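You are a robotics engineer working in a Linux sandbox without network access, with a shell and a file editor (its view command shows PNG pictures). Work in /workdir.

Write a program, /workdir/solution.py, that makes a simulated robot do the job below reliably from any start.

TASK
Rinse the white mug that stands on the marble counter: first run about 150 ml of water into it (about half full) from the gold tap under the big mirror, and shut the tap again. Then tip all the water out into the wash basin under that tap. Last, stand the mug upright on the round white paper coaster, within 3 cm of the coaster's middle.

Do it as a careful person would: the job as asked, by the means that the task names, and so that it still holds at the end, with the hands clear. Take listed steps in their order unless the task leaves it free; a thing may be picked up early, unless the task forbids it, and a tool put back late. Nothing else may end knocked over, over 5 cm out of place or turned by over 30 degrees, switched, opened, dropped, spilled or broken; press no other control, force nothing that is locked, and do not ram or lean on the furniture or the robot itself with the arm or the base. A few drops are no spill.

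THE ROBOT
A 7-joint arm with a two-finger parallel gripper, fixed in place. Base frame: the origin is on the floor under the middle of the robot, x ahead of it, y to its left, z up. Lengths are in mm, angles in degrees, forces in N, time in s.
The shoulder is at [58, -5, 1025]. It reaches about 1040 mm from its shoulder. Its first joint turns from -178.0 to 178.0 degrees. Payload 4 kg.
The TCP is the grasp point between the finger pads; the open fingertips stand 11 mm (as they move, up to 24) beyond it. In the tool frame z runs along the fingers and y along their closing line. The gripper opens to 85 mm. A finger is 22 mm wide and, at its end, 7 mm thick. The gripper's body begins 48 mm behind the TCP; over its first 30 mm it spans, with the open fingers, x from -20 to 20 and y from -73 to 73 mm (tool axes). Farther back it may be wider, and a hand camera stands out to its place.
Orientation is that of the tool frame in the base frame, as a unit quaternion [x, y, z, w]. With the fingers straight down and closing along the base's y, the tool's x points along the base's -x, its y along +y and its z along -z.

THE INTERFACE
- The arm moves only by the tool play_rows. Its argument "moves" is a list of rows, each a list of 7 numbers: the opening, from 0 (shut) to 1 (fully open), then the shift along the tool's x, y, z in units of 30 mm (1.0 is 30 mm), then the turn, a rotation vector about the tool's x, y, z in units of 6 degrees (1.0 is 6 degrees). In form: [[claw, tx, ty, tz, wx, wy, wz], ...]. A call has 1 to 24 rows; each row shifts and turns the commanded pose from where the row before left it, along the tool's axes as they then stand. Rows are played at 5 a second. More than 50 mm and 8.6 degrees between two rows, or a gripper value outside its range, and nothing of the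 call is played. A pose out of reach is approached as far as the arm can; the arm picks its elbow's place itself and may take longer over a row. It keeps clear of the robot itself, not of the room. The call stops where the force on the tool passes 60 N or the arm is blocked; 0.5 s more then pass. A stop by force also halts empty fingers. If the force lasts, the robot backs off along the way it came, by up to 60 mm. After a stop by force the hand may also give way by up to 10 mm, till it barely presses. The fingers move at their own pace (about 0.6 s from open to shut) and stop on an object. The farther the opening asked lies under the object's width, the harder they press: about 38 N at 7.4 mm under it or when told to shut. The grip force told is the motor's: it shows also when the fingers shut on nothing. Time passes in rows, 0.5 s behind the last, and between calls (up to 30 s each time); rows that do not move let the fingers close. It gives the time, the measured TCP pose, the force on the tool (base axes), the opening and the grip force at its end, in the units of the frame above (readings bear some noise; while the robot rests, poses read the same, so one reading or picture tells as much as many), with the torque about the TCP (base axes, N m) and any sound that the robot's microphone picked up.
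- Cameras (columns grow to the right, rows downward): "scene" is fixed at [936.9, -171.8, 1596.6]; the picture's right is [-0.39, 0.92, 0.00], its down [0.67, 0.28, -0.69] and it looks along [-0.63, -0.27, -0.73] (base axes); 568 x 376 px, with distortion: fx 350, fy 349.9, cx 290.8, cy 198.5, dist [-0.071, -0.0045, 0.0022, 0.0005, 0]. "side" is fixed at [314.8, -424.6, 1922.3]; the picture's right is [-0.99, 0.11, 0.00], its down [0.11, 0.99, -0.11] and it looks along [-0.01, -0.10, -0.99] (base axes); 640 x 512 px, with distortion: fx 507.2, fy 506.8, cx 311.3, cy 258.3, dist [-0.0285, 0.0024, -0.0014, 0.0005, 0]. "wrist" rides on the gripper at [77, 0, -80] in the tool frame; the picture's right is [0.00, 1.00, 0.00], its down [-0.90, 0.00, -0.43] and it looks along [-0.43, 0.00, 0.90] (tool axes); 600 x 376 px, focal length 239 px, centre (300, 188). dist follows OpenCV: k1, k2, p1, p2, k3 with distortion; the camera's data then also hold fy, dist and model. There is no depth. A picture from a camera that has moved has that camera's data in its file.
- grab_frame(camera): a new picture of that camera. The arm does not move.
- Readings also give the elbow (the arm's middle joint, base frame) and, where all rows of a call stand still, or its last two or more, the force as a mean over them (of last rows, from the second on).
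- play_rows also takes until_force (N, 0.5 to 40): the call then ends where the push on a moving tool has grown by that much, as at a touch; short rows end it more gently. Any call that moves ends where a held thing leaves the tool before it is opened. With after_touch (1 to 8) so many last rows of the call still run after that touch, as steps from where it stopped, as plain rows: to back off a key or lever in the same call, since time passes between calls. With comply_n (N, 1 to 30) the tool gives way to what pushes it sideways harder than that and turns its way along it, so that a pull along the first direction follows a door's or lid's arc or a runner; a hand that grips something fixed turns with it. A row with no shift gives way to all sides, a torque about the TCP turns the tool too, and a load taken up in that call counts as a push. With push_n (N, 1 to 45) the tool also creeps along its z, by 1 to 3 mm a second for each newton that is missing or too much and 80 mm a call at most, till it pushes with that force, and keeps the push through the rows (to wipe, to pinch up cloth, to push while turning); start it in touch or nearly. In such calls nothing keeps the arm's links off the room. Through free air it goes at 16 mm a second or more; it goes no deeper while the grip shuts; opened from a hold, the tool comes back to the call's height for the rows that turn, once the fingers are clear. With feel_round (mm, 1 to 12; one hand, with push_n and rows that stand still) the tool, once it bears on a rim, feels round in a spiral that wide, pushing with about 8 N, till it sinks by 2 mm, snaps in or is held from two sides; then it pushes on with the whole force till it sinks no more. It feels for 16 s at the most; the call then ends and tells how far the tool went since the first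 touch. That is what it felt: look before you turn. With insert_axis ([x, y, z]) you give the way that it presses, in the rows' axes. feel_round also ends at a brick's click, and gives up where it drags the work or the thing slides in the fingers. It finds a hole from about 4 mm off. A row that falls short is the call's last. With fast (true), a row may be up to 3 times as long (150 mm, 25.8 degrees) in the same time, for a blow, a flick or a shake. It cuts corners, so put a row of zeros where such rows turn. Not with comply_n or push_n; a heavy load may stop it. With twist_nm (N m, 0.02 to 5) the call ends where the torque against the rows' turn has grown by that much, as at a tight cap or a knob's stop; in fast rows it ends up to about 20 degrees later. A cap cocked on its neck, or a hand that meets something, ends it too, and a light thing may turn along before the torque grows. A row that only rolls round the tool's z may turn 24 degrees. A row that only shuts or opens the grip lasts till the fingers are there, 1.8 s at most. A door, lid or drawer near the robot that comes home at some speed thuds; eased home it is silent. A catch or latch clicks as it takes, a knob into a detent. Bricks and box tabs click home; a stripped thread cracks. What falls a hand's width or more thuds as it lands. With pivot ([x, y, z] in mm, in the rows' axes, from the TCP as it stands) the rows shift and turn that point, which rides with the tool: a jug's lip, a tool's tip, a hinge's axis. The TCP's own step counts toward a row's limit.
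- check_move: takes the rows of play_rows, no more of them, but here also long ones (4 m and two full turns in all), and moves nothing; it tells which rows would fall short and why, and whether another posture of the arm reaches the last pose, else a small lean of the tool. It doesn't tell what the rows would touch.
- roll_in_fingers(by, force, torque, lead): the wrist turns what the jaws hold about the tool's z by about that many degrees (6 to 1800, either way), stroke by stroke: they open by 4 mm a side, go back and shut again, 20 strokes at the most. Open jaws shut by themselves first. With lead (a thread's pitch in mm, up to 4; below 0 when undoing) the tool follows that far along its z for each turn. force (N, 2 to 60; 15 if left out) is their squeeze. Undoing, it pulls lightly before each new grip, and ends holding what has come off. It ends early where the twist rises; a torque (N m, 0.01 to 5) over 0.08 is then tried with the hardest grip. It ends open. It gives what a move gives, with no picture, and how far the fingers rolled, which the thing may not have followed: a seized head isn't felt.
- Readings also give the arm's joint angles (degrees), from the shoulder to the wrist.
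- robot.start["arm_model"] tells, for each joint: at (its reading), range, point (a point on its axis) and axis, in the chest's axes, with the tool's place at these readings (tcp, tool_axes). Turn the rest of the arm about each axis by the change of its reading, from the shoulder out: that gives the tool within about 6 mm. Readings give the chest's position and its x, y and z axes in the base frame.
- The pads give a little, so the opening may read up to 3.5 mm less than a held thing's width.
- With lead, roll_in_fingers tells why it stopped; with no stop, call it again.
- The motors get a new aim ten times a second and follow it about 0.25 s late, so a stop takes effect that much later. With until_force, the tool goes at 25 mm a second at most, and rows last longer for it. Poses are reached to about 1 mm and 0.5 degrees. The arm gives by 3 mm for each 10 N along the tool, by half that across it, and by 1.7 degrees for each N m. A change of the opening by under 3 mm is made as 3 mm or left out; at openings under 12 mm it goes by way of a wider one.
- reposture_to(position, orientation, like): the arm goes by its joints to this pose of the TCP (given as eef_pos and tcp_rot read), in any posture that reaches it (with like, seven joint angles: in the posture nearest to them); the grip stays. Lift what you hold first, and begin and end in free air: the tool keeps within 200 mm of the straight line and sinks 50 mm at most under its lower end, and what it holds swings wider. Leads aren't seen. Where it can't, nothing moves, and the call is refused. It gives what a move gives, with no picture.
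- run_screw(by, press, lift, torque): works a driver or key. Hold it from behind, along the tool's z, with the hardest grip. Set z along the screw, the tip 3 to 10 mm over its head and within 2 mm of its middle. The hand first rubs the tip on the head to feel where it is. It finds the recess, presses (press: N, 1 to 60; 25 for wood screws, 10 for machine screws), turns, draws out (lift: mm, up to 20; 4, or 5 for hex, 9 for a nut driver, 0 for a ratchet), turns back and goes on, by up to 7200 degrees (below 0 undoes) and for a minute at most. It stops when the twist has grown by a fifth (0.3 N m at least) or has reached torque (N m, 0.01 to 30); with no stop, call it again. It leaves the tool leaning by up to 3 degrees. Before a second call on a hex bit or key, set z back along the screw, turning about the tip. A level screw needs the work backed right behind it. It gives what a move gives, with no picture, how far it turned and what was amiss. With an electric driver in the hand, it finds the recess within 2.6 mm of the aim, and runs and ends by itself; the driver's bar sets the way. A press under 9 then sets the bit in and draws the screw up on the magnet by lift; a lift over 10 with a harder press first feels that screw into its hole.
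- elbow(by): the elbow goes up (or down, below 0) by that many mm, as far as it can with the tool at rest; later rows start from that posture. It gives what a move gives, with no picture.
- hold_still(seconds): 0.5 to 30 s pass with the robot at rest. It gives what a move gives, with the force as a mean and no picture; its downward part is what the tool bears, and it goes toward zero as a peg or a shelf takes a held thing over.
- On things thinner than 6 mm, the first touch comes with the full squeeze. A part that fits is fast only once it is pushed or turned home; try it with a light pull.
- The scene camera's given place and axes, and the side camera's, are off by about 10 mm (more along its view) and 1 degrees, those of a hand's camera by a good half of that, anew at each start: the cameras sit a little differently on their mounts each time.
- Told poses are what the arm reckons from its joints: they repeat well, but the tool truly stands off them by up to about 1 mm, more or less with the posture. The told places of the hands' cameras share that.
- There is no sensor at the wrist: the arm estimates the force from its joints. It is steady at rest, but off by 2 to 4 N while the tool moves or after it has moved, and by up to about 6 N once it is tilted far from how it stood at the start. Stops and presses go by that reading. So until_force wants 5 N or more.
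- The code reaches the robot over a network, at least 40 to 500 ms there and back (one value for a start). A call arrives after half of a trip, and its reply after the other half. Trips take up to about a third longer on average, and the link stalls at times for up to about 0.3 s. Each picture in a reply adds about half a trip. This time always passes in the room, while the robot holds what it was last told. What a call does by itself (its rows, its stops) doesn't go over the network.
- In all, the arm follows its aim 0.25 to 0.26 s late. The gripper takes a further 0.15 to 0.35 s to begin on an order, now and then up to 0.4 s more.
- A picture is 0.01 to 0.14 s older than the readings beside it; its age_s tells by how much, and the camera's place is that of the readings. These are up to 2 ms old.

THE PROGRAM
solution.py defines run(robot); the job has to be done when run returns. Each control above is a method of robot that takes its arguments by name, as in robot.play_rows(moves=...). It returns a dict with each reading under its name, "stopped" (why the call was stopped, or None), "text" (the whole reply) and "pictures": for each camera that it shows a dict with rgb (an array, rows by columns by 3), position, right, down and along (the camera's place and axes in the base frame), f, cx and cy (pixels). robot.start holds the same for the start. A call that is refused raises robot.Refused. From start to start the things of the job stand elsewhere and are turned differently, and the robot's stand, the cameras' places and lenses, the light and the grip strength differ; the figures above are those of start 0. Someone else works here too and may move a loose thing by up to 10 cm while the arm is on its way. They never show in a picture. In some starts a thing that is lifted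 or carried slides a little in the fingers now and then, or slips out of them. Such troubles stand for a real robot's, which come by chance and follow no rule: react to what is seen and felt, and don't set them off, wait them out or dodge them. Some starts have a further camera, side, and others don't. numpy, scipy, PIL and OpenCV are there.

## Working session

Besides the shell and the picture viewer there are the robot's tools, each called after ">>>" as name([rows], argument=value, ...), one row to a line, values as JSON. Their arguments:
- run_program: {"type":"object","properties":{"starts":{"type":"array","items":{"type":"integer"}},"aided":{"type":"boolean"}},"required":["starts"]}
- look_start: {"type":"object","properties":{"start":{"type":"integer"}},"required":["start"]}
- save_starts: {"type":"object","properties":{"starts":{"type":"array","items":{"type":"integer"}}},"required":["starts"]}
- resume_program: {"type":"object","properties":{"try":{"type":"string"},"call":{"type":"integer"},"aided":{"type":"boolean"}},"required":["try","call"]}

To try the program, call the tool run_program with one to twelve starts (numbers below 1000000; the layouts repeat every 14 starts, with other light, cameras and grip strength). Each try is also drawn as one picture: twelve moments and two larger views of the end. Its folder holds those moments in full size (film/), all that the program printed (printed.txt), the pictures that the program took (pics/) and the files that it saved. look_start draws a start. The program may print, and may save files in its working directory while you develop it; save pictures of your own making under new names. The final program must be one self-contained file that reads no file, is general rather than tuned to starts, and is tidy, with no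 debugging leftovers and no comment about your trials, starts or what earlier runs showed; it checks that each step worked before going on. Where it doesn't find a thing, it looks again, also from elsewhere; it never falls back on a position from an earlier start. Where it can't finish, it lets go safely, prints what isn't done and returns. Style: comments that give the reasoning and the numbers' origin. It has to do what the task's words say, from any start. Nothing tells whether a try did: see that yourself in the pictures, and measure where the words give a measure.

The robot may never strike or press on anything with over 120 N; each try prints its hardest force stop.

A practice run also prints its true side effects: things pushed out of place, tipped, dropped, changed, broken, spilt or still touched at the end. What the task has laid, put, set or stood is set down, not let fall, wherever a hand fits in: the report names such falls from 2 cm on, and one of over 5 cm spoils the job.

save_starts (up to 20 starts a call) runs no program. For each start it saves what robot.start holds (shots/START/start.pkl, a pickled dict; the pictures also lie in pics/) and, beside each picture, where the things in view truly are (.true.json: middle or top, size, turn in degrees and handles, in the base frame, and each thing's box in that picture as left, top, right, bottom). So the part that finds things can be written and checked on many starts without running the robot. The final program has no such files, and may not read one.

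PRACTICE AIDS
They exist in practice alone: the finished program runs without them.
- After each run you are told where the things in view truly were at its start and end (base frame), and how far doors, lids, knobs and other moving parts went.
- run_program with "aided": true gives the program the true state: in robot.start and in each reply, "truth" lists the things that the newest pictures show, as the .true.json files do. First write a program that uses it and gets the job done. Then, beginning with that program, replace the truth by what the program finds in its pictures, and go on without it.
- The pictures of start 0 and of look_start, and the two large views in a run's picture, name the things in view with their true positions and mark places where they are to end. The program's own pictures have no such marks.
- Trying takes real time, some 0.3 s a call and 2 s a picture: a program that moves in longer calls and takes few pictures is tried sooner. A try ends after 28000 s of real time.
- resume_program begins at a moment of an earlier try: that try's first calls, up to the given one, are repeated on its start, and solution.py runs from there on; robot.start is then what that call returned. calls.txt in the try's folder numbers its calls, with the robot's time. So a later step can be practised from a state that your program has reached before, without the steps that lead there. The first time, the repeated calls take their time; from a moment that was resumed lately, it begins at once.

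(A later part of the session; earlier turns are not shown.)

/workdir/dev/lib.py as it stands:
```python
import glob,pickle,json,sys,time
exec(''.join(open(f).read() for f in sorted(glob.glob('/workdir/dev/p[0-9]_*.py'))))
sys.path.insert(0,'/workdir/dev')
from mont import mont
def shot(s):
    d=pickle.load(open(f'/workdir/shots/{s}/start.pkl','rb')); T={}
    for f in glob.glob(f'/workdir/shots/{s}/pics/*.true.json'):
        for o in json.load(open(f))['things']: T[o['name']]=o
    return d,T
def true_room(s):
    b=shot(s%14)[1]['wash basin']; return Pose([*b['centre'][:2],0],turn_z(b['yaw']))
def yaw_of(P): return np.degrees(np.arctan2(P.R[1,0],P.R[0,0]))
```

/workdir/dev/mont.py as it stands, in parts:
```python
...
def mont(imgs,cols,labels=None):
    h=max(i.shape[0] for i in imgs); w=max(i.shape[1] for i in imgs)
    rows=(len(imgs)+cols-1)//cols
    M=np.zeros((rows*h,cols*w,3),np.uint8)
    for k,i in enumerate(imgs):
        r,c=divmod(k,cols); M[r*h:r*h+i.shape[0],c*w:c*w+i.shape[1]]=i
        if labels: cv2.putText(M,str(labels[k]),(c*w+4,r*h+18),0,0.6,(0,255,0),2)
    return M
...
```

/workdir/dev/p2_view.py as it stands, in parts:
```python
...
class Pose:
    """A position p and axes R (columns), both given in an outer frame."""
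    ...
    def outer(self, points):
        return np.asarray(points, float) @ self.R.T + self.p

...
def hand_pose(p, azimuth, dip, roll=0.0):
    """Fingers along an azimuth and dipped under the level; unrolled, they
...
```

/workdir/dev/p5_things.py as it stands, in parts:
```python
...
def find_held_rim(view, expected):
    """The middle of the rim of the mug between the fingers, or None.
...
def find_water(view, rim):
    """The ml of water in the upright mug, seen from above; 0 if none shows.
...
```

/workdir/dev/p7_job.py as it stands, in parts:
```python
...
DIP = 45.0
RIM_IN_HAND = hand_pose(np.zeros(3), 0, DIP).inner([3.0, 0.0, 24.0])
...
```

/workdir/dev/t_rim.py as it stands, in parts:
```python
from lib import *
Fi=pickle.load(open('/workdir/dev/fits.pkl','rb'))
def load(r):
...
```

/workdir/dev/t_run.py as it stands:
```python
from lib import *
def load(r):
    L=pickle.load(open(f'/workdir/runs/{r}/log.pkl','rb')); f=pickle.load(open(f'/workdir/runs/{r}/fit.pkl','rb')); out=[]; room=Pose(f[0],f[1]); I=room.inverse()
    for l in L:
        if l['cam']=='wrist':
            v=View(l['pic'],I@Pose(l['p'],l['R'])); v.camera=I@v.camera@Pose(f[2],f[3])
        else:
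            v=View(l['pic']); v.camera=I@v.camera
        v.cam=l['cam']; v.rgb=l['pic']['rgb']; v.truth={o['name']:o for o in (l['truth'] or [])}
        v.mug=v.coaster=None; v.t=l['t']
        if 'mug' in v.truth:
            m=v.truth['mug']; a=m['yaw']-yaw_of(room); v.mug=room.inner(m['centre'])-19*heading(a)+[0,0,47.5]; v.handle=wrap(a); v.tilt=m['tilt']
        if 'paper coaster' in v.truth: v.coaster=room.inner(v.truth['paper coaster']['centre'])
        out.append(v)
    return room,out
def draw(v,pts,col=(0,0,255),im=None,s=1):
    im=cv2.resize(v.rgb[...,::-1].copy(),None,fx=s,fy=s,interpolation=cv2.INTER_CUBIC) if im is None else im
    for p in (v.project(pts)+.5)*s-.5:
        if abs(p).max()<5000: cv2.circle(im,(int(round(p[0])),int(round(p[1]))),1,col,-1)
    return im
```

>>> run_program(starts=[1,2,3,4,5,6,7,8,9,10,11,13], aided=true)

```text
start 1: the program ran to its end; ended at 366 s after 129 calls; force stops 0; side effects: none; picture: runs/013_start1/film.png
truly, at the start (base frame, mm): mug middle [679.0, 126.0, 867.0], turned -135.0 degrees; wash basin middle [350.0, -462.0, 601.0], turned -135.0 degrees; right coaster top [602.0, -156.0, 820.0], turned -152.0 degrees; paper coaster middle [602.0, -156.0, 820.0], turned -173.0 degrees; polishing cloth middle [787.0, -232.0, 919.0], its own corners [[928.0, -221.0, 921.0], [777.0, -375.0, 921.0], [770.0, -375.0, 918.0], [969.0, -232.0, 918.0]], 54% lying open
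truly, at the end (base frame, mm): mug middle [590.0, -167.0, 868.0], turned -140.0 degrees; wash basin middle [350.0, -462.0, 601.0], turned -135.0 degrees; right coaster top [602.0, -156.0, 820.0], turned -152.0 degrees; paper coaster middle [602.0, -156.0, 820.0], turned -173.0 degrees
truly, parts that move: bamboo box drawer slides from 0 (shut) to 150 (open) mm: 0 at the start, 0 to 0 on the way, 0 at the end; basin tap knob turns from 0 (shut) to 90 (open) degrees: 0 at the start, 0 to 18.7 on the way, 0 at the end; wash basin stopper turns from 0 (shut) to 90 (open) degrees: 90 at the start, 90 to 90 on the way, 90 at the end
turn_knob True knob 19.7
Trying again, as the mug was moved.
catch_water 152.905 knob 19.7
water 148
turn_knob False knob 1.2
Trying again, as the coaster was not found.
Trying again, as the coaster was not found.
Stopping, as the coaster was not found. Not done: stand the mug on the coaster.
t 365.6

start 2: the program ran to its end; ended at 297 s after 121 calls; force stops 0; side effects: none; picture: runs/013_start2/film.png
truly, at the start (base frame, mm): mug middle [515.0, 567.0, 867.0], turned -90.0 degrees; wash basin middle [674.0, 221.0, 601.0], turned -90.0 degrees; right coaster top [595.0, 692.0, 820.0], turned -127.0 degrees
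truly, at the end (base frame, mm): mug middle [595.0, 676.0, 868.0], turned -89.0 degrees; wash basin middle [674.0, 221.0, 601.0], turned -90.0 degrees; right coaster top [595.0, 692.0, 820.0], turned -127.0 degrees; paper coaster middle [595.0, 692.0, 820.0], turned -147.0 degrees
truly, parts that move: bamboo box drawer slides from 0 (shut) to 150 (open) mm: 0 at the start, 0 to 0 on the way, 0 at the end; basin tap knob turns from 0 (shut) to 90 (open) degrees: 0 at the start, 0 to 18.6 on the way, 0.1 at the end; wash basin stopper turns from 0 (shut) to 90 (open) degrees: 90 at the start, 90 to 90 on the way, 90 at the end; top narrow drawer slides from 0 (shut) to 360 (open) mm: 0 at the start, 0 to 0 on the way, 0 at the end; left cleaning cupboard door turns from 0 (shut) to 100 (open) degrees: 0 at the start, 0 to 0 on the way, 0 at the end
turn_knob True knob 19.5
catch_water 145.770 knob 19.5
water 163
turn_knob False knob 1.5
Trying again, as the coaster was not found.
Trying again, as the coaster was not found.
Stopping, as the coaster was not found. Not done: stand the mug on the coaster.
t 296.7

start 3: the program ran to its end; ended at 206 s after 109 calls; force stops 0; side effects: none; picture: runs/013_start3/film.png
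truly, at the start (base frame, mm): mug middle [643.0, -325.0, 867.0], turned 180.0 degrees; wash basin middle [271.0, -574.0, 601.0], turned 180.0 degrees; right coaster top [752.0, -493.0, 820.0], turned -22.0 degrees; hair slide middle [-298.0, -370.0, 840.0], turned 83.0 degrees
truly, at the end (base frame, mm): mug middle [737.0, -494.0, 868.0], turned 175.0 degrees; wash basin middle [271.0, -574.0, 601.0], turned 180.0 degrees; right coaster top [752.0, -493.0, 820.0], turned -22.0 degrees; drinking glass middle [920.0, -334.0, 864.0], turned 180.0 degrees; paper coaster middle [752.0, -493.0, 820.0], turned -43.0 degrees; drinking glass middle [1020.0, -454.0, 864.0], turned 180.0 degrees
truly, parts that move: bamboo box drawer slides from 0 (shut) to 150 (open) mm: 0 at the start, 0 to 0 on the way, 0 at the end; basin tap knob turns from 0 (shut) to 90 (open) degrees: 0 at the start, 0 to 18.3 on the way, 0 at the end; wash basin stopper turns from 0 (shut) to 90 (open) degrees: 90 at the start, 90 to 90 on the way, 90 at the end; top supply drawer slides from 0 (shut) to 360 (open) mm: 0 at the start, 0 to 0 on the way, 0 at the end; top narrow drawer slides from 0 (shut) to 360 (open) mm: 0 at the start, 0 to 0 on the way, 0 at the end; left cleaning cupboard door turns from 0 (shut) to 100 (open) degrees: 0 at the start, 0 to 0 on the way, 0 at the end
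turn_knob True knob 19.0
Trying again, as the mug was moved.
catch_water 148.573 knob 19.0
water 157
turn_knob False knob 1.4
The mug is rinsed and stands on the coaster.
t 205.9

start 4: the program ran to its end; ended at 399 s after 154 calls; force stops 0; side effects: none; picture: runs/013_start4/film.png
truly, at the start (base frame, mm): mug middle [726.0, -500.0, 867.0], turned 180.0 degrees; wash basin middle [271.0, -674.0, 601.0], turned -180.0 degrees; right coaster top [608.0, -643.0, 820.0], turned 1.0 degrees
truly, at the end (base frame, mm): mug middle [595.0, -644.0, 868.0], turned 171.0 degrees; wash basin middle [271.0, -674.0, 601.0], turned -180.0 degrees; right coaster top [608.0, -643.0, 820.0], turned 1.0 degrees; paper coaster middle [608.0, -643.0, 820.0], turned -20.0 degrees; guest soap middle [422.0, -834.0, 835.0], turned -150.0 degrees; soap dish middle [420.0, -825.0, 826.0], turned 162.0 degrees; polishing cloth middle [742.0, -821.0, 919.0], its own corners [[849.0, -912.0, 921.0], [635.0, -914.0, 921.0], [630.0, -909.0, 918.0], [872.0, -949.0, 918.0]], 54% lying open
truly, parts that move: bamboo box drawer slides from 0 (shut) to 150 (open) mm: 0 at the start, 0 to 0 on the way, 0 at the end; basin tap knob turns from 0 (shut) to 90 (open) degrees: 0 at the start, 0 to 18.5 on the way, -0 at the end; wash basin stopper turns from 0 (shut) to 90 (open) degrees: 90 at the start, 90 to 90 on the way, 90 at the end
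turn_knob True knob 19.2
Trying again, as a pose was out of reach.
Trying again, as the mug is not where it was.
catch_water 159.872 knob 19.2
water 162
turn_knob False knob 0.9
Trying again, as the coaster was not found.
Trying again, as the coaster was not found.
The mug is rinsed and stands on the coaster.
t 399.0

start 5: the program ran to its end; ended at 308 s after 125 calls; force stops 0; side effects: none; picture: runs/013_start5/film.png
truly, at the start (base frame, mm): mug middle [624.0, -493.0, 867.0], turned 180.0 degrees; wash basin middle [221.0, -674.0, 601.0], turned -180.0 degrees; right coaster top [647.0, -593.0, 820.0], turned -163.0 degrees
truly, at the end (base frame, mm): mug middle [632.0, -590.0, 868.0], turned 164.0 degrees; wash basin middle [221.0, -674.0, 601.0], turned -180.0 degrees; right coaster top [647.0, -593.0, 820.0], turned -163.0 degrees; paper coaster middle [647.0, -593.0, 820.0], turned 176.0 degrees; drinking glass middle [870.0, -439.0, 864.0], turned 180.0 degrees
truly, parts that move: bamboo box drawer slides from 0 (shut) to 150 (open) mm: 0 at the start, 0 to 0 on the way, 0 at the end; basin tap knob turns from 0 (shut) to 90 (open) degrees: 0 at the start, 0 to 18.6 on the way, 0.1 at the end; wash basin stopper turns from 0 (shut) to 90 (open) degrees: 90 at the start, 90 to 90 on the way, 90 at the end
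turn_knob True knob 19.4
Trying again, as the mug was moved.
catch_water 156.792 knob 19.4
water 157
turn_knob False knob 1.3
Trying again, as the coaster was not found.
Trying again, as the coaster was not found.
Stopping, as the coaster was not found. Not done: stand the mug on the coaster.
t 308.1

start 6: the program ran to its end; ended at 285 s after 143 calls; force stops 0; side effects: none; picture: runs/013_start6/film.png
truly, at the start (base frame, mm): mug middle [684.0, -480.0, 867.0], turned 180.0 degrees; wash basin middle [221.0, -674.0, 601.0], turned -180.0 degrees; right coaster top [576.0, -648.0, 820.0], turned -87.0 degrees
truly, at the end (base frame, mm): mug middle [559.0, -646.0, 868.0], turned 168.0 degrees; wash basin middle [221.0, -674.0, 601.0], turned -180.0 degrees; right coaster top [576.0, -648.0, 820.0], turned -88.0 degrees; drinking glass middle [832.0, -490.0, 864.0], turned 180.0 degrees; paper coaster middle [576.0, -648.0, 820.0], turned -108.0 degrees
truly, parts that move: bamboo box drawer slides from 0 (shut) to 150 (open) mm: 0 at the start, 0 to 0 on the way, 0 at the end; basin tap knob turns from 0 (shut) to 90 (open) degrees: 0 at the start, 0 to 18.2 on the way, 0 at the end; wash basin stopper turns from 0 (shut) to 90 (open) degrees: 90 at the start, 90 to 90 on the way, 90 at the end; top supply drawer slides from 0 (shut) to 360 (open) mm: 0 at the start, 0 to 0 on the way, 0 at the end; top narrow drawer slides from 0 (shut) to 360 (open) mm: 0 at the start, 0 to 0 on the way, 0 at the end; right cleaning cupboard door turns from 0 (shut) to 100 (open) degrees: 0 at the start, 0 to 0 on the way, 0 at the end; left cleaning cupboard door turns from 0 (shut) to 100 (open) degrees: 0 at the start, 0 to 0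 on the way, 0 at the end
turn_knob True knob 19.1
catch_water 148.573 knob 19.1
water 148
turn_knob False knob 1.3
Trying again, as the mug is not in the middle of the coaster.
Trying again, as a pose was out of reach.
Stopping, as the mug is not in the middle of the coaster. Not done: stand the mug on the coaster.
t 284.6

start 7: the program ran to its end; ended at 205 s after 98 calls; force stops 0; side effects: none; picture: runs/013_start7/film.png
truly, at the start (base frame, mm): mug middle [840.0, -237.0, 867.0], turned 180.0 degrees; wash basin middle [321.0, -574.0, 601.0], turned 180.0 degrees; right coaster top [754.0, -412.0, 820.0], turned 166.0 degrees
truly, at the end (base frame, mm): mug middle [736.0, -414.0, 868.0], turned -180.0 degrees; wash basin middle [321.0, -574.0, 601.0], turned 180.0 degrees; right coaster top [754.0, -412.0, 820.0], turned 166.0 degrees; paper coaster middle [754.0, -412.0, 820.0], turned 146.0 degrees; soap dish middle [470.0, -725.0, 826.0], turned 162.0 degrees; guest soap middle [472.0, -734.0, 835.0], turned -150.0 degrees
truly, parts that move: bamboo box drawer slides from 0 (shut) to 150 (open) mm: 0 at the start, 0 to 0 on the way, 0 at the end; basin tap knob turns from 0 (shut) to 90 (open) degrees: 0 at the start, 0 to 18.6 on the way, 0 at the end; wash basin stopper turns from 0 (shut) to 90 (open) degrees: 90 at the start, 90 to 90 on the way, 90 at the end; top supply drawer slides from 0 (shut) to 360 (open) mm: 0 at the start, 0 to 0 on the way, 0 at the end
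turn_knob True knob 19.3
catch_water 148.318 knob 19.3
water 153
turn_knob False knob 1.6
The mug is rinsed and stands on the coaster.
t 204.3

start 8: the program ran to its end; ended at 266 s after 120 calls; force stops 0; side effects: none; picture: runs/013_start8/film.png
truly, at the start (base frame, mm): mug middle [531.0, 231.0, 867.0], turned -90.0 degrees; wash basin middle [574.0, -79.0, 601.0], turned -90.0 degrees; right coaster top [442.0, 464.0, 820.0], turned 22.0 degrees; basin tap knob middle [748.0, -190.0, 879.0], turned to 0.0 degrees (shut 0.0, open 90.0)
truly, at the end (base frame, mm): mug middle [443.0, 448.0, 868.0], turned -89.0 degrees; wash basin middle [574.0, -79.0, 601.0], turned -90.0 degrees; right coaster top [442.0, 464.0, 820.0], turned 22.0 degrees; paper coaster middle [442.0, 464.0, 820.0], turned 2.0 degrees
truly, parts that move: basin tap knob turns from 0 (shut) to 90 (open) degrees: 0 at the start, 0 to 18.3 on the way, 0 at the end; bamboo box drawer slides from 0 (shut) to 150 (open) mm: 0 at the start, 0 to 0 on the way, 0 at the end; wash basin stopper turns from 0 (shut) to 90 (open) degrees: 90 at the start, 90 to 90 on the way, 90 at the end; top supply drawer slides from 0 (shut) to 360 (open) mm: 0 at the start, 0 to 0 on the way, 0 at the end; left cleaning cupboard door turns from 0 (shut) to 100 (open) degrees: 0 at the start, 0 to 0 on the way, 0 at the end
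turn_knob True knob 19.2
catch_water 140.810 knob 19.2
water 141
turn_knob False knob 1.2
Trying again, as the coaster was not found.
Trying again, as the coaster was not found.
Stopping, as the coaster was not found. Not done: stand the mug on the coaster.
t 265.3

start 9: the program ran to its end; ended at 308 s after 126 calls; force stops 0; side effects: none; picture: runs/013_start9/film.png
truly, at the start (base frame, mm): mug middle [672.0, -608.0, 867.0], turned 180.0 degrees; wash basin middle [271.0, -674.0, 601.0], turned 180.0 degrees; right coaster top [658.0, -501.0, 820.0], turned -45.0 degrees; paper coaster middle [658.0, -501.0, 820.0], turned -65.0 degrees
truly, at the end (base frame, mm): mug middle [643.0, -505.0, 868.0], turned -176.0 degrees; wash basin middle [271.0, -674.0, 601.0], turned 180.0 degrees; right coaster top [658.0, -501.0, 820.0], turned -45.0 degrees; paper coaster middle [658.0, -501.0, 820.0], turned -65.0 degrees; drinking glass middle [920.0, -451.0, 864.0], turned 180.0 degrees
truly, parts that move: bamboo box drawer slides from 0 (shut) to 150 (open) mm: 0 at the start, 0 to 0 on the way, 0 at the end; basin tap knob turns from 0 (shut) to 90 (open) degrees: 0 at the start, 0 to 18.6 on the way, 0 at the end; wash basin stopper turns from 0 (shut) to 90 (open) degrees: 90 at the start, 90 to 90 on the way, 90 at the end
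turn_knob True knob 19.2
Trying again, as the mug was moved.
catch_water 142.234 knob 19.2
water 148
turn_knob False knob 1.1
Trying again, as the coaster was not found.
Trying again, as the coaster was not found.
Stopping, as the coaster was not found. Not done: stand the mug on the coaster.
t 308.1

start 10: the program ran to its end; ended at 346 s after 151 calls; force stops 0; side effects: none; picture: runs/013_start10/film.png
truly, at the start (base frame, mm): mug middle [535.0, -354.0, 867.0], turned 180.0 degrees; wash basin middle [171.0, -624.0, 601.0], turned 180.0 degrees; right coaster top [669.0, -486.0, 820.0], turned -170.0 degrees
truly, at the end (base frame, mm): mug middle [652.0, -491.0, 868.0], turned -174.0 degrees; wash basin middle [171.0, -624.0, 601.0], turned 180.0 degrees; right coaster top [669.0, -486.0, 820.0], turned -170.0 degrees; paper coaster middle [669.0, -486.0, 820.0], turned 169.0 degrees
truly, parts that move: bamboo box drawer slides from 0 (shut) to 150 (open) mm: 0 at the start, 0 to 0 on the way, 0 at the end; basin tap knob turns from 0 (shut) to 90 (open) degrees: 0 at the start, 0 to 19.1 on the way, -0 at the end; wash basin stopper turns from 0 (shut) to 90 (open) degrees: 90 at the start, 90 to 90 on the way, 90 at the end
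turn_knob True knob 19.5
catch_water 157.043 knob 19.5
water 145
turn_knob False knob 1.6
Trying again, as the coaster was not found.
Trying again, as the coaster was not found.
Stopping, as the coaster was not found. Not done: stand the mug on the coaster.
t 345.9

start 11: the program ran to its end; ended at 288 s after 121 calls; force stops 0; side effects: none; picture: runs/013_start11/film.png
truly, at the start (base frame, mm): mug middle [668.0, -293.0, 867.0], turned 180.0 degrees; wash basin middle [221.0, -624.0, 601.0], turned -180.0 degrees; right coaster top [691.0, -579.0, 820.0], turned -156.0 degrees
truly, at the end (base frame, mm): mug middle [675.0, -582.0, 868.0], turned -179.0 degrees; wash basin middle [221.0, -624.0, 601.0], turned -180.0 degrees; right coaster top [691.0, -579.0, 820.0], turned -156.0 degrees; paper coaster middle [691.0, -579.0, 820.0], turned -177.0 degrees
truly, parts that move: bamboo box drawer slides from 0 (shut) to 150 (open) mm: 0 at the start, 0 to 0 on the way, 0 at the end; basin tap knob turns from 0 (shut) to 90 (open) degrees: 0 at the start, 0 to 18.5 on the way, 0 at the end; wash basin stopper turns from 0 (shut) to 90 (open) degrees: 90 at the start, 90 to 90 on the way, 90 at the end; top supply drawer slides from 0 (shut) to 360 (open) mm: 0 at the start, 0 to 0 on the way, 0 at the end
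turn_knob True knob 19.5
catch_water 145.833 knob 19.5
water 168
turn_knob False knob 1.5
Trying again, as the coaster was not found.
Trying again, as the coaster was not found.
Stopping, as the coaster was not found. Not done: stand the mug on the coaster.
t 288.2

start 13: the program ran to its end; ended at 326 s after 120 calls; force stops 0; side effects: none; picture: runs/013_start13/film.png
truly, at the start (base frame, mm): mug middle [643.0, -428.0, 867.0], turned 180.0 degrees; wash basin middle [221.0, -624.0, 601.0], turned -180.0 degrees; right coaster top [628.0, -571.0, 820.0], turned -92.0 degrees
truly, at the end (base frame, mm): mug middle [613.0, -574.0, 868.0], turned -180.0 degrees; wash basin middle [221.0, -624.0, 601.0], turned -180.0 degrees; right coaster top [628.0, -571.0, 820.0], turned -92.0 degrees; paper coaster middle [628.0, -571.0, 820.0], turned -113.0 degrees; drinking glass middle [870.0, -480.0, 864.0], turned 180.0 degrees
truly, parts that move: bamboo box drawer slides from 0 (shut) to 150 (open) mm: 0 at the start, 0 to 0 on the way, 0 at the end; basin tap knob turns from 0 (shut) to 90 (open) degrees: 0 at the start, 0 to 18.5 on the way, -0 at the end; wash basin stopper turns from 0 (shut) to 90 (open) degrees: 90 at the start, 90 to 90 on the way, 90 at the end
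turn_knob True knob 19.4
catch_water 148.810 knob 19.4
water 165
turn_knob False knob 1.2
Trying again, as the coaster was not found.
Trying again, as the coaster was not found.
Stopping, as the coaster was not found. Not done: stand the mug on the coaster.
t 325.7
```

```bash
cd /workdir; for s in 1 2 3 4 5 6 7 8 9 10 11 13; do echo "== $s: grip $(grep -m1 ' w 7[5-9]' runs/013_start$s/trace.txt | sed 's/.* w //' | cut -d' ' -f1,2)  held: $(grep 'held-nom' runs/013_start$s/trace.txt | sed 's/.*u) //; s/  */ /g; s/\[ /[/' | uniq | tr '\n' ' ')"; grep -c "find_held_rim.*None" runs/013_start$s/trace.txt; grep stream_c runs/013_start$s/trace.txt | awk '{printf "%s ", $4}';  grep find_water runs/013_start$s/trace.txt | awk '{printf "%s ", $4}'; echo; done
```

```text
== 1: grip 79.2 26.7  held: [-0.4 -0.5 -0.9] w 79.2 [-0.4 -0.4 -0.2] w 79.2 [-0.8 -0.7 -0.4] w 79.2 [-1.2 -1.2 -0.5] w 79.2 [-0.3 -0.4 -0.8] w 78.8 [-1.7 -1.9 0.4] w 78.8 [-0.3 -0.5 -0.4] w 78.8 [-0.4 -0.9 0. ] w 78.8 [-0.4 -1. -0.5] w 78.8 [-0.7 -0.7 -0.4] w 78.8 
0
0.119 -0.006 0.000 147.633 0.000 
== 2: grip 78.4 35.7  held: [-0.2 -0. -0.4] w 78.4 [0. 0.3 -0.3] w 78.4 [-0.4 0.2 0.3] w 78.4 [0.1 0.3 0.1] w 78.4 [0.2 -0.1 0.1] w 78.4 [-0.1 -0.3 0.3] w 78.4 [-0.2 0.1 0.3] w 78.0 [-0.2 0.5 0.2] w 78.0 [-0.4 0.5 0.2] w 78.0 [-0.2 0.2 0.6] w 78.0 
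0
0.094 -0.003 0.000 162.783 0.000 
== 3: grip 78.8 21.9  held: [0.3 -0.5 0.3] w 78.8 [-0.5 -0.6 1.2] w 78.8 [-0.7 -0.5 1.2] w 78.8 [-0.3 -0.1 1.2] w 78.8 [-0.4 -0.4 -0.2] w 78.8 [-1.5 -0.2 0.6] w 78.8 [-1.2 -0.2 0.7] w 78.8 [-1.4 0.2 1.3] w 78.8 [-1. -0.6 1. ] w 78.8 [-1.2 -0.1 1.3] w 78.8 
0
0.145 0.002 0.000 156.564 0.000 
== 4: grip 78.8 24.9  held: [-0.5 -0.8 0.2] w 78.8 [-2.3 -0.9 2.1] w 78.8 [-3. -2. 2.4] w 78.8 [-1.4 0.7 1.1] w 78.8 [-0.2 -0.1 -0.6] w 78.8 [-0.6 -1.1 0.6] w 78.8 [-0.3 -0.2 0.4] w 78.8 [-0.8 -0.1 0.2] w 78.8 [-0.2 0. 0.1] w 78.8 [-0.6 -0.4 1.1] w 78.8 [-0. -0. -0.3] w 78.8 [-1.1 -0.8 1.8] w 78.8 [-1.6 -0.5 1. ] w 78.8 [-1.3 -0.2 1.9] w 78.8 [-2.2 0.2 0.6] w 78.8 
0
0.244 -0.001 0.000 161.958 0.000 
== 5: grip 78.8 34.6  held: [-0.4 1.8 -0. ] w 78.8 [-1.6 -0.3 0.2] w 78.4 [-0.6 -0.2 -0.4] w 78.0 [-0.1 0.4 0.1] w 78.0 [-0.2 -0.4 -0.1] w 78.0 [-1.2 -0.3 1.1] w 78.0 [-0.6 0. 0.5] w 78.0 [-0.6 0.8 0.5] w 78.0 [-0.9 0.1 0.8] w 78.0 [-1.2 -0.3 2.3] w 78.0 
0
0.098 -0.003 0.000 157.058 0.000 
== 6: grip 78.3 22.2  held: [-0. -0.3 -0.1] w 78.3 [-0.4 -0. 0.7] w 78.3 [-0.7 -0.1 0.6] w 78.3 [-0.6 0.1 0.6] w 78.3 [-0.3 0.3 -0.2] w 78.3 [-0.7 -0.1 0.5] w 78.3 [-0.3 0.1 0.1] w 78.3 [-0.8 -0.1 0.4] w 78.3 [-0.4 0.3 0.1] w 78.3 [-0.8 0.3 0.2] w 78.3 [-0.3 0.2 -1.6] w 78.1 [-0.9 -0.2 -0.7] w 78.1 [-0.5 0.3 -0.6] w 78.1 [-0.8 -0. -0.1] w 78.1 [-0.9 0.3 -0.6] w 78.1 
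0
0.159 -0.006 0.000 148.140 0.000 
== 7: grip 78.4 26.0  held: [-0.3 -0.2 -0.1] w 78.4 [-1. 0.5 -0. ] w 78.4 [-1.2 -0.2 0.9] w 78.4 [-1.1 -0.1 0.5] w 78.4 [-0.3 -0.1 -0.6] w 78.4 [-1.1 0.1 0. ] w 78.4 [-1.3 0.1 0.3] w 78.4 [-0.8 0.2 0.3] w 78.4 [-2. -0.6 -0.9] w 78.4 [-1.3 0.2 0.4] w 78.4 
0
0.218 -0.003 0.000 153.481 0.000 
== 8: grip 78.3 33.5  held: [-0.1 -0.1 0.2] w 78.3 [-0.8 -0. 0.6] w 78.3 [-0.4 -0.1 0.7] w 78.3 [-0.9 -0. 0.8] w 78.3 [-0. -0. -0.4] w 78.3 [-0.3 -0.2 -0.4] w 78.3 [-0. -0.3 -0.7] w 78.3 [-0.3 -0. -0.3] w 78.3 [-0.3 0.1 -0.7] w 78.3 [-0. 0.3 -0.1] w 78.3 
0
0.090 -0.002 0.000 140.948 0.000 
== 9: grip 78.5 30.6  held: [-0. -0.8 -0.7] w 78.5 [-0.6 -0.4 -0.2] w 78.5 [-0.6 -0.4 -0.2] w 77.2 [-0.9 -0. -1.3] w 77.2 [-1.1 -0.3 -8.3] w 77.2 [-0.7 0.5 -0.2] w 77.2 [0. 0.2 0.5] w 77.2 [0. 0.4 -0.1] w 77.2 [-0.7 -0.5 0.8] w 77.2 [-0.5 0.2 0.6] w 77.2 [-0.8 -0.2 0.8] w 77.2 
0
0.267 -0.005 0.000 148.339 0.000 
== 10: grip 78.5 34.1  held: [-0.4 0.2 -0.1] w 78.5 [-1. -0.1 0.8] w 78.5 [-1. 0.5 0.8] w 78.5 [-0.9 -0.3 1.2] w 78.5 [-0.2 0.1 -0.6] w 78.5 [-0.3 -0.7 0.2] w 78.5 [-0.5 -0.6 0.2] w 77.9 [-0.1 0.2 0.5] w 77.9 [0.9 0.3 0.1] w 77.6 [1.3 0.7 0.7] w 77.6 [-0.2 0.1 -0.4] w 77.6 [-0.9 -1.1 1. ] w 77.6 [-1.3 -0.3 1.2] w 77.6 [-1.5 0.3 1.6] w 77.6 
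0
0.185 -0.005 0.000 144.893 0.000 
== 11: grip 78.4 21.7  held: [0.2 0.3 0.5] w 78.4 [-0.4 -0.4 1.7] w 78.4 [-0.4 -0.1 1.4] w 78.4 [-0.1 0.2 1.4] w 78.4 [-0. -0.3 -0.5] w 78.4 [-1.1 -0.8 1.2] w 78.4 [-0.7 -0.2 0.8] w 78.4 [-1. 0.1 0.6] w 78.4 [-1.1 0.1 0.9] w 78.4 [-1.2 0.2 -0.4] w 78.4 
0
0.085 -0.005 0.000 168.475 0.000 
== 13: grip 78.3 25.2  held: [-0.3 -0.2 -1.5] w 78.3 [-0.7 -0.5 -1.1] w 78.3 [-0.8 -0.8 -0.3] w 78.3 [-0.3 0.2 -0.8] w 78.3 [0.2 -0. -0.7] w 78.3 [-1.3 -0.5 -0.3] w 78.3 [-0.7 0.2 -0.7] w 78.3 [-1. -0.3 -0.4] w 78.3 [-0.3 0.2 0.2] w 78.3 [-1.1 0.2 0.2] w 78.3 
0
0.141 -0.002 0.000 164.622 0.000 
```

```bash
cd /workdir && cut -c1-170 runs/013_start4/trace.txt | sed -n '/turn_knob True/,/catch_water/p' | head -70; echo; cut -c1-170 runs/013_start6/trace.txt | sed -n '/> place/,$p' | head -120
```

```text
57.1 < turn_knob True knob 19.2
57.1 > take 
60.0 play_ 3 [ 120.3  -70.7 1099.7] az140 F [-1.2, 2.1, -2.3] w 85.2 0.0 q [-101, 23, 4, 92, 115, -56, -81]  
64.8 repos 0 [-390.7 -203.4 1100.1] az160 F [-1.0, 1.6, -0.9] w 85.2 0.0 q [-42, 36, 5, 62, 149, -44, -139]  
65.9 play_ 1 [-391.4 -203.1 1059.9] az160 F [-1.2, 1.4, -0.6] w 85.2 0.1 q [-43, 37, 4, 68, 146, -37, -134]  
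67.0 play_ 1 [-390.9 -203.3 1051.5] az160 F [-1.5, 0.5, -1.8] w 85.2 0.2 q [-43, 38, 4, 68, 146, -37, -134]  
67.0 ! take a pose was out of reach
67.0 ! fill a pose was out of reach
67.0 > fill 
67.0 > take 
68.2 play_ 1 [-391.5 -203.5 1056.7] az160 F [-1.2, 0.4, -1.7] w 85.2 0.1 q [-43, 38, 4, 68, 146, -38, -134]  
68.2    TRUE #5 mug [-474.3 -172.5  914.5] h-0 tilt 0
68.2    find_mug #5 [-474.1 -171.7  915. ]
68.2    find_handle #5 0.000
71.0 play_ 2 [-399.2 -199.3  968.9] az160 F [-1.0, 1.0, -2.3] w 85.2 0.0 q [-46, 43, -3, 74, 142, -26, -126]  
71.0    TRUE #6 mug [-428.3 -241.9  914.5] h-5 tilt 0
71.0    find_mug #6 None
71.0 ! take the mug is not where it was
71.0 ! fill the mug is not where it was
71.0 > fill 
71.0 > take 
71.0 > search_mug 
73.9 play_ 3 [-399.  -198.6 1099.2] az160 F [-0.9, 0.8, -1.5] w 85.2 0.1 q [-42, 38, 6, 60, 149, -45, -140]  
76.2 repos 0 [-129.7 -169.9 1100.1] az155 F [0.1, 0.6, -2.0] w 85.2 0.1 q [-65, 21, 5, 83, 145, -52, -120]  
76.2    TRUE #7 mug [-428.3 -241.9  914.5] h-5 tilt 0
76.2    find_mug #7 [-429.7 -241.9  915. ]
79.2 repos 0 [-347.6 -272.1 1099.7] az160 F [-0.9, 1.0, -0.2] w 85.2 0.1 q [-38, 25, 7, 81, 146, -36, -136]  
81.1 play_ 1 [-347.6 -272.2 1056.3] az160 F [-0.7, 1.4, -1.6] w 85.2 0.1 q [-41, 27, 2, 86, 143, -29, -131]  
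81.1    TRUE #8 mug [-428.3 -241.9  914.5] h-5 tilt 0
81.1    find_mug #8 [-428.  -241.2  915. ]
81.1    find_handle #8 357.000
84.2 play_ 2 [-351.5 -266.4  968.4] az162 F [-0.4, 1.0, -2.8] w 85.2 0.0 q [-50, 35, -10, 92, 136, -18, -116]  
84.2    TRUE #9 mug [-428.3 -241.9  914.5] h-5 tilt 0
84.2    find_mug #9 [-428.2 -240.9  915. ]
85.9 play_ 1 [-379.1 -257.1  940.7] az162 F [-1.3, 0.9, -2.3] w 85.2 0.0 q [-48, 40, -10, 88, 135, -16, -115]  
85.9    TRUE #10 mug [-428.3 -241.9  914.5] h-5 tilt 0
85.9    find_mug #10 [-428.  -240.8  915. ]
90.3 play_ 7 [-425.4 -241.4  890.5] az162 F [-0.4, 0.8, -2.7] w 85.2 0.1 q [-45, 49, -8, 79, 133, -15, -114]  
90.3    TRUE #11 mug [-428.3 -241.9  914.5] h-5 tilt 0
90.3    find_held_rim #11 [-427.1 -241.4  916.4]
92.9 play_ 1 [-425.8 -242.2  890.8] az162 F [-0.32, 1.11, -2.51] w 78.8 24.9 q [-46, 49, -10, 79, 138, -14, -118]  
94.4 play_ 3 [-425.7 -242.4  914.9] az162 F [-1.1, 1.7, -4.3] w 78.8 24.9 q [-44, 47, -6, 78, 138, -17, -120]  
94.4    held-nominal (f,s,u) [-0.5 -0.8  0.2] w 78.8
100.9 play_ 24 [ 97.5 -57.6 798.1] az160 F [-0.5, 1.2, -4.7] w 78.8 24.7 q [-116, 60, -29, 84, 146, -37, -71]  
102.0 play_ 1 [ 96.4 -30.5 798.3] az160 F [-0.1, 0.0, -6.0] w 78.8 24.6 q [-113, 62, -27, 77, 147, -41, -74]  
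102.0 > see_held 
102.0    TRUE #12 mug [ 94.  -29.9 822.5] h-7 tilt 1
102.0    find_held_rim #12 [ 96.2 -29.4 824.4]
102.0    held-nominal (f,s,u) [-2.3 -0.9  2.1] w 78.8
102.0    find_water #12 0.000
102.0 > catch_water [ 95.6 -28.8 822. ] 150.000

168.5 > place 
168.5 > take 
168.5    held-nominal (f,s,u) [-0.3  0.1  0.1] w 78.3
170.6 play_ 6 [-191.6 -141.3  915.6] az145 F [-2.9, 0.0, -2.4] w 78.3 21.9 q [-73, 35, -9, 105, 94, -17, -68]  
170.6 > see_held 
170.6    TRUE #20 mug [-195.4 -139.   939.5] h-14 tilt 0
170.6    find_held_rim #20 [-193.4 -140.   940. ]
170.6    held-nominal (f,s,u) [-0.8 -0.1  0.4] w 78.3
170.6    find_coaster #20 [-356.  -26.  820.]
172.9 play_ 7 [-231.  -113.9  915.7] az145 F [-1.6, 0.3, -0.9] w 78.3 22.0 q [-67, 38, -5, 96, 104, -18, -82]  
172.9 > see_held 
172.9    TRUE #21 mug [-234.4 -112.   939.5] h-14 tilt 0
172.9    find_held_rim #21 [-233.3 -112.7  939.8]
172.9    held-nominal (f,s,u) [-0.4  0.3  0.1] w 78.3
172.9    find_coaster #21 [-357.  -25.  820.]
174.9 play_ 6 [-355.8  -26.7  914.8] az145 F [-1.7, -0.4, -0.3] w 78.3 21.2 q [-50, 54, 16, 63, 122, -31, -118]  
174.9 > see_held 
174.9    TRUE #22 mug [-359.3  -25.   938.5] h-14 tilt 0
174.9    find_held_rim #22 [-357.7  -25.8  939. ]
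174.9    held-nominal (f,s,u) [-0.8  0.3  0.2] w 78.3
174.9 > set_down [-357.  -25.  915.] 145.000
176.1 play_ 1 [-354.9  -25.8  900.6] az145 F [-1.9, -0.2, 0.5] w 78.3 21.6 q [-51, 55, 14, 64, 121, -30, -116]  
177.6 play_ 2 [-355.2  -26.   891.9] az145 F [-3.2, 0.3, 1.9] w 78.3 21.2 q [-51, 56, 14, 64, 120, -29, -114] stopped in row 2: the force on the tool changed by as much a
178.7 play_ 1 [-355.4  -25.9  892.2] az145 F [-2.96, -0.05, 2.66] w 85.1 0.0 q [-51, 56, 14, 64, 120, -29, -114]  
180.7 play_ 5 [-290.8  -70.7  969.3] az145 F [-2.2, -0.6, 0.8] w 85.1 0.1 q [-53, 41, 14, 79, 121, -31, -110]  
182.0 play_ 3 [-215.9 -124.3  965.6] az145 F [-3.4, -0.5, 0.7] w 85.1 0.0 q [-61, 32, 6, 97, 110, -26, -91]  
182.0    TRUE #23 mug [-358.3  -24.   915.5] h-14 tilt 0
182.0    find_mug #23 [-358.7  -24.5  915. ]
182.0    find_coaster #23 None
182.0 > search_coaster 
184.1 play_ 3 [-215.9 -123.8 1099.1] az145 F [-4.6, -0.5, 1.9] w 85.1 0.0 q [-52, 24, 20, 84, 132, -42, -120]  
185.7 repos 0 [-129.7 -170.1 1100.1] az155 F [-0.4, -1.6, 2.0] w 85.1 0.1 q [-71, 19, 5, 86, 143, -55, -113]  
185.7    TRUE #24 mug [-358.3  -24.   915.5] h-14 tilt 0
185.7    find_coaster #24 None
189.2 repos 0 [-379.4 -169.9 1100.8] az155 F [-1.6, -0.4, 0.6] w 85.1 0.0 q [-46, 36, 6, 58, 157, -53, -146]  
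189.2    TRUE #25 mug [-358.3  -24.   915.5] h-14 tilt 0
189.2    find_coaster #25 None
206.6 repos 0 [-519.3 -300.2 1100.2] az125 F [-1.6, -0.5, 0.9] w 85.1 0.1 q [-23, 45, -6, 42, -152, -63, 139]  
206.6    TRUE #26 mug [-358.3  -24.   915.5] h-14 tilt 0
206.6    find_coaster #26 None
209.5 repos 0 [-329.4 -329.4 1100.5] az110 F [-1.7, 0.8, 1.8] w 85.1 0.2 q [-23, 21, -2, 83, -144, -55, 116]  
209.5    TRUE #27 mug [-358.3  -24.   915.5] h-14 tilt 0
209.5    find_coaster #27 [-299.   -1.  820.]
209.5 ! place the mug is not in the middle of the coaster
209.5 > place 
209.5 > take 
226.3 repos 0 [-291.   -81.5 1099.7] az140 F [-2.3, -0.2, 2.1] w 85.1 0.0 q [-54, 32, 7, 69, 152, -38, -146]  
227.1 play_ 1 [-290.6  -80.1 1060.5] az140 F [-3.4, 0.2, 3.3] w 85.1 0.0 q [-55, 34, 6, 74, 149, -32, -141]  
227.8 play_ 1 [-291.1  -81.4 1051. ] az140 F [-3.4, -0.9, 2.4] w 85.1 0.1 q [-55, 34, 6, 75, 148, -32, -140]  
227.8 ! take a pose was out of reach
227.8 ! place a pose was out of reach
227.8 > place 
227.8 > take 
228.6 play_ 1 [-292.3  -81.6 1056.4] az140 F [-3.8, -1.2, 1.7] w 85.1 0.0 q [-54, 34, 6, 74, 148, -33, -141]  
228.6    TRUE #28 mug [-358.3  -24.   915.5] h-14 tilt 0
228.6    find_mug #28 [-357.9  -24.4  915. ]
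228.6    find_handle #28 348.000
230.1 play_ 2 [-294.   -73.3  968.7] az143 F [-2.5, 0.1, 0.9] w 85.1 0.1 q [-61, 41, -4, 79, 142, -22, -127]  
230.1    TRUE #29 mug [-358.3  -24.   915.5] h-14 tilt 0
230.1    find_mug #29 [-357.7  -24.   915. ]
231.1 play_ 1 [-315.7  -55.7  943.8] az143 F [-1.3, 0.7, 3.2] w 85.1 0.1 q [-59, 46, -2, 74, 141, -22, -127]  
231.8 play_ 1 [-316.3  -56.4  937. ] az143 F [-2.8, -0.3, 2.3] w 85.1 0.0 q [-60, 46, -3, 75, 141, -21, -127]  
231.8    TRUE #30 mug [-358.3  -24.   915.5] h-14 tilt 0
231.8    find_mug #30 [-357.7  -24.2  915. ]
235.3 play_ 7 [-355.8  -26.   891.9] az143 F [-1.8, -0.1, 2.2] w 85.1 0.0 q [-57, 55, -1, 64, 142, -22, -129]  
235.3    TRUE #31 mug [-358.3  -24.   915.5] h-14 tilt 0
235.3    find_held_rim #31 [-357.3  -24.7  917. ]
237.2 play_ 1 [-355.4  -25.6  892.6] az144 F [-1.65, -0.05, 3.04] w 78.1 21.3 q [-57, 55, -1, 64, 142, -22, -129]  
238.5 play_ 3 [-354.9  -25.6  918.2] az144 F [-1.6, -1.2, -0.6] w 78.1 21.6 q [-56, 53, 2, 63, 142, -26, -130]  
238.5    held-nominal (f,s,u) [-0.3  0.2 -1.6] w 78.1
242.6 play_ 17 [-108.   -68.4  918.6] az160 F [-1.9, -1.0, -1.2] w 78.1 22.1 q [-99, 47, -28, 84, 146, -35, -91]  
242.6 > see_held 
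242.6    TRUE #32 mug [-110.9  -67.3  941.5] h2 tilt 0
242.6    find_held_rim #32 [-110.   -67.5  941.9]
242.6    held-nominal (f,s,u) [-0.9 -0.2 -0.7] w 78.1
242.6    find_coaster #32 [-356.  -24.  820.]
246.0 play_ 9 [-200.5 -152.6  917.7] az140 F [-2.7, -0.6, -2.3] w 78.1 22.4 q [-86, 38, -34, 107, 127, 3, -100]  
246.0 > see_held 
246.0    TRUE #33 mug [-204.1 -151.1  940.5] h-17 tilt 0
246.0    find_held_rim #33 [-202.8 -151.4  941.1]
246.0    held-nominal (f,s,u) [-0.5  0.3 -0.6] w 78.1
246.0    find_coaster #33 [-357.  -25.  820.]
248.0 play_ 2 [-231.2 -111.4  917.5] az145 F [-1.8, -1.3, -1.6] w 78.1 22.3 q [-78, 41, -23, 95, 134, -10, -105]  
248.0 > see_held 
248.0    TRUE #34 mug [-234.4 -109.3  940.5] h-13 tilt 0
248.0    find_held_rim #34 [-233.1 -110.2  941.4]
248.0    held-nominal (f,s,u) [-0.8 -0.  -0.1] w 78.1
248.0    find_coaster #34 [-356.  -24.  820.]
249.8 play_ 5 [-354.   -24.9  916.4] az145 F [-2.2, -0.6, -1.1] w 78.1 22.0 q [-55, 54, 5, 62, 136, -28, -125]  
249.8 > see_held 
249.8    TRUE #35 mug [-357.4  -23.3  939.5] h-13 tilt 0
249.8    find_held_rim #35 [-356.1  -24.   939.8]
249.8    held-nominal (f,s,u) [-0.9  0.3 -0.6] w 78.1
249.8 > set_down [-356.  -24.  915.] 145.000
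251.5 play_ 1 [-354.1  -26.   902. ] az145 F [-3.0, -1.2, -0.9] w 78.1 22.1 q [-57, 55, 1, 63, 138, -25, -125]  
253.0 play_ 2 [-354.6  -25.6  892.4] az145 F [-2.9, -0.5, 1.1] w 78.1 21.7 q [-57, 55, 1, 64, 137, -24, -123] stopped in row 2: the force on the tool changed by as much a
254.4 play_ 1 [-354.7  -25.6  892.7] az145 F [-2.99, -0.4, 2.1] w 85.1 0.0 q [-57, 55, 1, 64, 137, -24, -123]  
256.7 play_ 5 [-290.3  -69.1  971.2] az145 F [-2.7, -0.6, 1.0] w 85.1 0.1 q [-62, 41, -2, 78, 137, -25, -120]  
257.9 play_ 3 [-214.7 -123.2  966.9] az145 F [-2.2, -1.0, 1.7] w 85.1 0.0 q [-75, 33, -15, 96, 130, -17, -105]  
257.9    TRUE #36 mug [-357.5  -23.6  915.5] h-12 tilt 0
257.9    find_mug #36 [-355.7  -23.6  915. ]
257.9    find_coaster #36 None
257.9 > search_coaster 
260.1 play_ 3 [-214.1 -122.2 1099.3] az145 F [-2.6, 0.3, 0.7] w 85.1 0.1 q [-65, 24, 1, 84, 144, -38, -127]  
261.7 repos 0 [-129.4 -169.8 1100. ] az154 F [-2.2, -0.7, 1.1] w 85.1 0.0 q [-73, 18, 2, 86, 144, -54, -114]  
261.7    TRUE #37 mug [-357.5  -23.6  915.5] h-12 tilt 0
261.7    find_coaster #37 None
264.4 repos 0 [-380.4 -169.6 1099.4] az155 F [-2.0, -0.4, 2.8] w 85.1 0.2 q [-46, 36, 6, 58, 156, -53, -146]  
264.4    TRUE #38 mug [-357.5  -23.6  915.5] h-12 tilt 0
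264.4    find_coaster #38 None
281.7 repos 0 [-520.1 -299.5 1098.9] az125 F [-2.3, 0.5, 2.8] w 85.1 0.0 q [-23, 45, -5, 41, -153, -63, 139]  
281.7    TRUE #39 mug [-357.5  -23.6  915.5] h-12 tilt 0
281.7    find_coaster #39 None
284.6 repos 0 [-329.9 -330.  1099.3] az110 F [-1.2, 0.5, 1.9] w 85.1 0.1 q [-22, 21, -1, 83, -144, -54, 115]  
284.6    TRUE #40 mug [-357.5  -23.6  915.5] h-12 tilt 0
284.6    find_coaster #40 [-299.    1.  820.]
284.6 ! place the mug is not in the middle of the coaster
```

```bash
cd /workdir; cat > /tmp/a.py <<'E'
import sys,re; sys.path.insert(0,'/workdir/dev')
from t_run import *
ims=[];labs=[]
for s in (1,2,3,4,5,6,7,8,9,10,11,13):
    r=f'013_start{s}'; T=open(f'/workdir/runs/{r}/trace.txt').read()
    k=int(re.search(r'find_mug #(\d+)',T[T.index('> place'):]).group(1))
    room,V=load(r); v=V[k]
    if s==1: print(v.truth['mug'])
    ims.append(cv2.resize(v.rgb[10:200,205:395,::-1],None,fx=2.4,fy=2.4,interpolation=cv2.INTER_CUBIC)); labs.append(f'{s} #{k}')
    print(s,[round(find_water(u,find_held_rim(u,u.tool@Pose(RIM_IN_HAND,hand_pose(np.zeros(3),0,DIP).R.T)))) for u in V if u.mug is not None and np.linalg.norm(u.tool.outer(RIM_IN_HAND)-u.mug)<15])
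cv2.imwrite('/workdir/view/a.png',mont(ims,4,labs))
E
python3 /tmp/a.py
```

```text
{'name': 'mug', 'centre': [590.0, -167.0, 868.0], 'size': [116.0, 78.0, 95.0], 'yaw': -140.0, 'tilt': 0, 'foot_top_z': [820.0, 915.0], 'handles': [[548.0, -201.0, 876.0]]}
1 [0, 0, 148, 144, 151, 152, 0, 0, 0, 0]
2 [0, 0, 165, 148, 151, 149, 0, 0, 0, 0]
3 [0, 0, 157, 145, 149, 151, 0, 0, 0, 0]
4 [0, 0, 162, 164, 164, 165, 0, 0, 0, 0, 0, 0, 0, 0, 0]
5 [0, 0, 157, 154, 155, 155, 0, 0, 0, 0]
6 [0, 0, 148, 143, 151, 145, 0, 0, 0, 0, 0, 0, 0, 0, 0]
7 [0, 0, 154, 148, 154, 156, 0, 0, 0, 0]
8 [0, 0, 141, 138, 140, 140, 0, 0, 0, 0]
9 [0, 0, 148, 151, 152, 152, 0, 0, 0, 0]
10 [0, 0, 145, 144, 149, 149, 0, 0, 0, 0, 0, 0, 0, 0]
11 [0, 0, 168, 154, 156, 156, 0, 0, 0, 0]
13 [0, 0, 165, 151, 158, 157, 0, 0, 0, 0]
```

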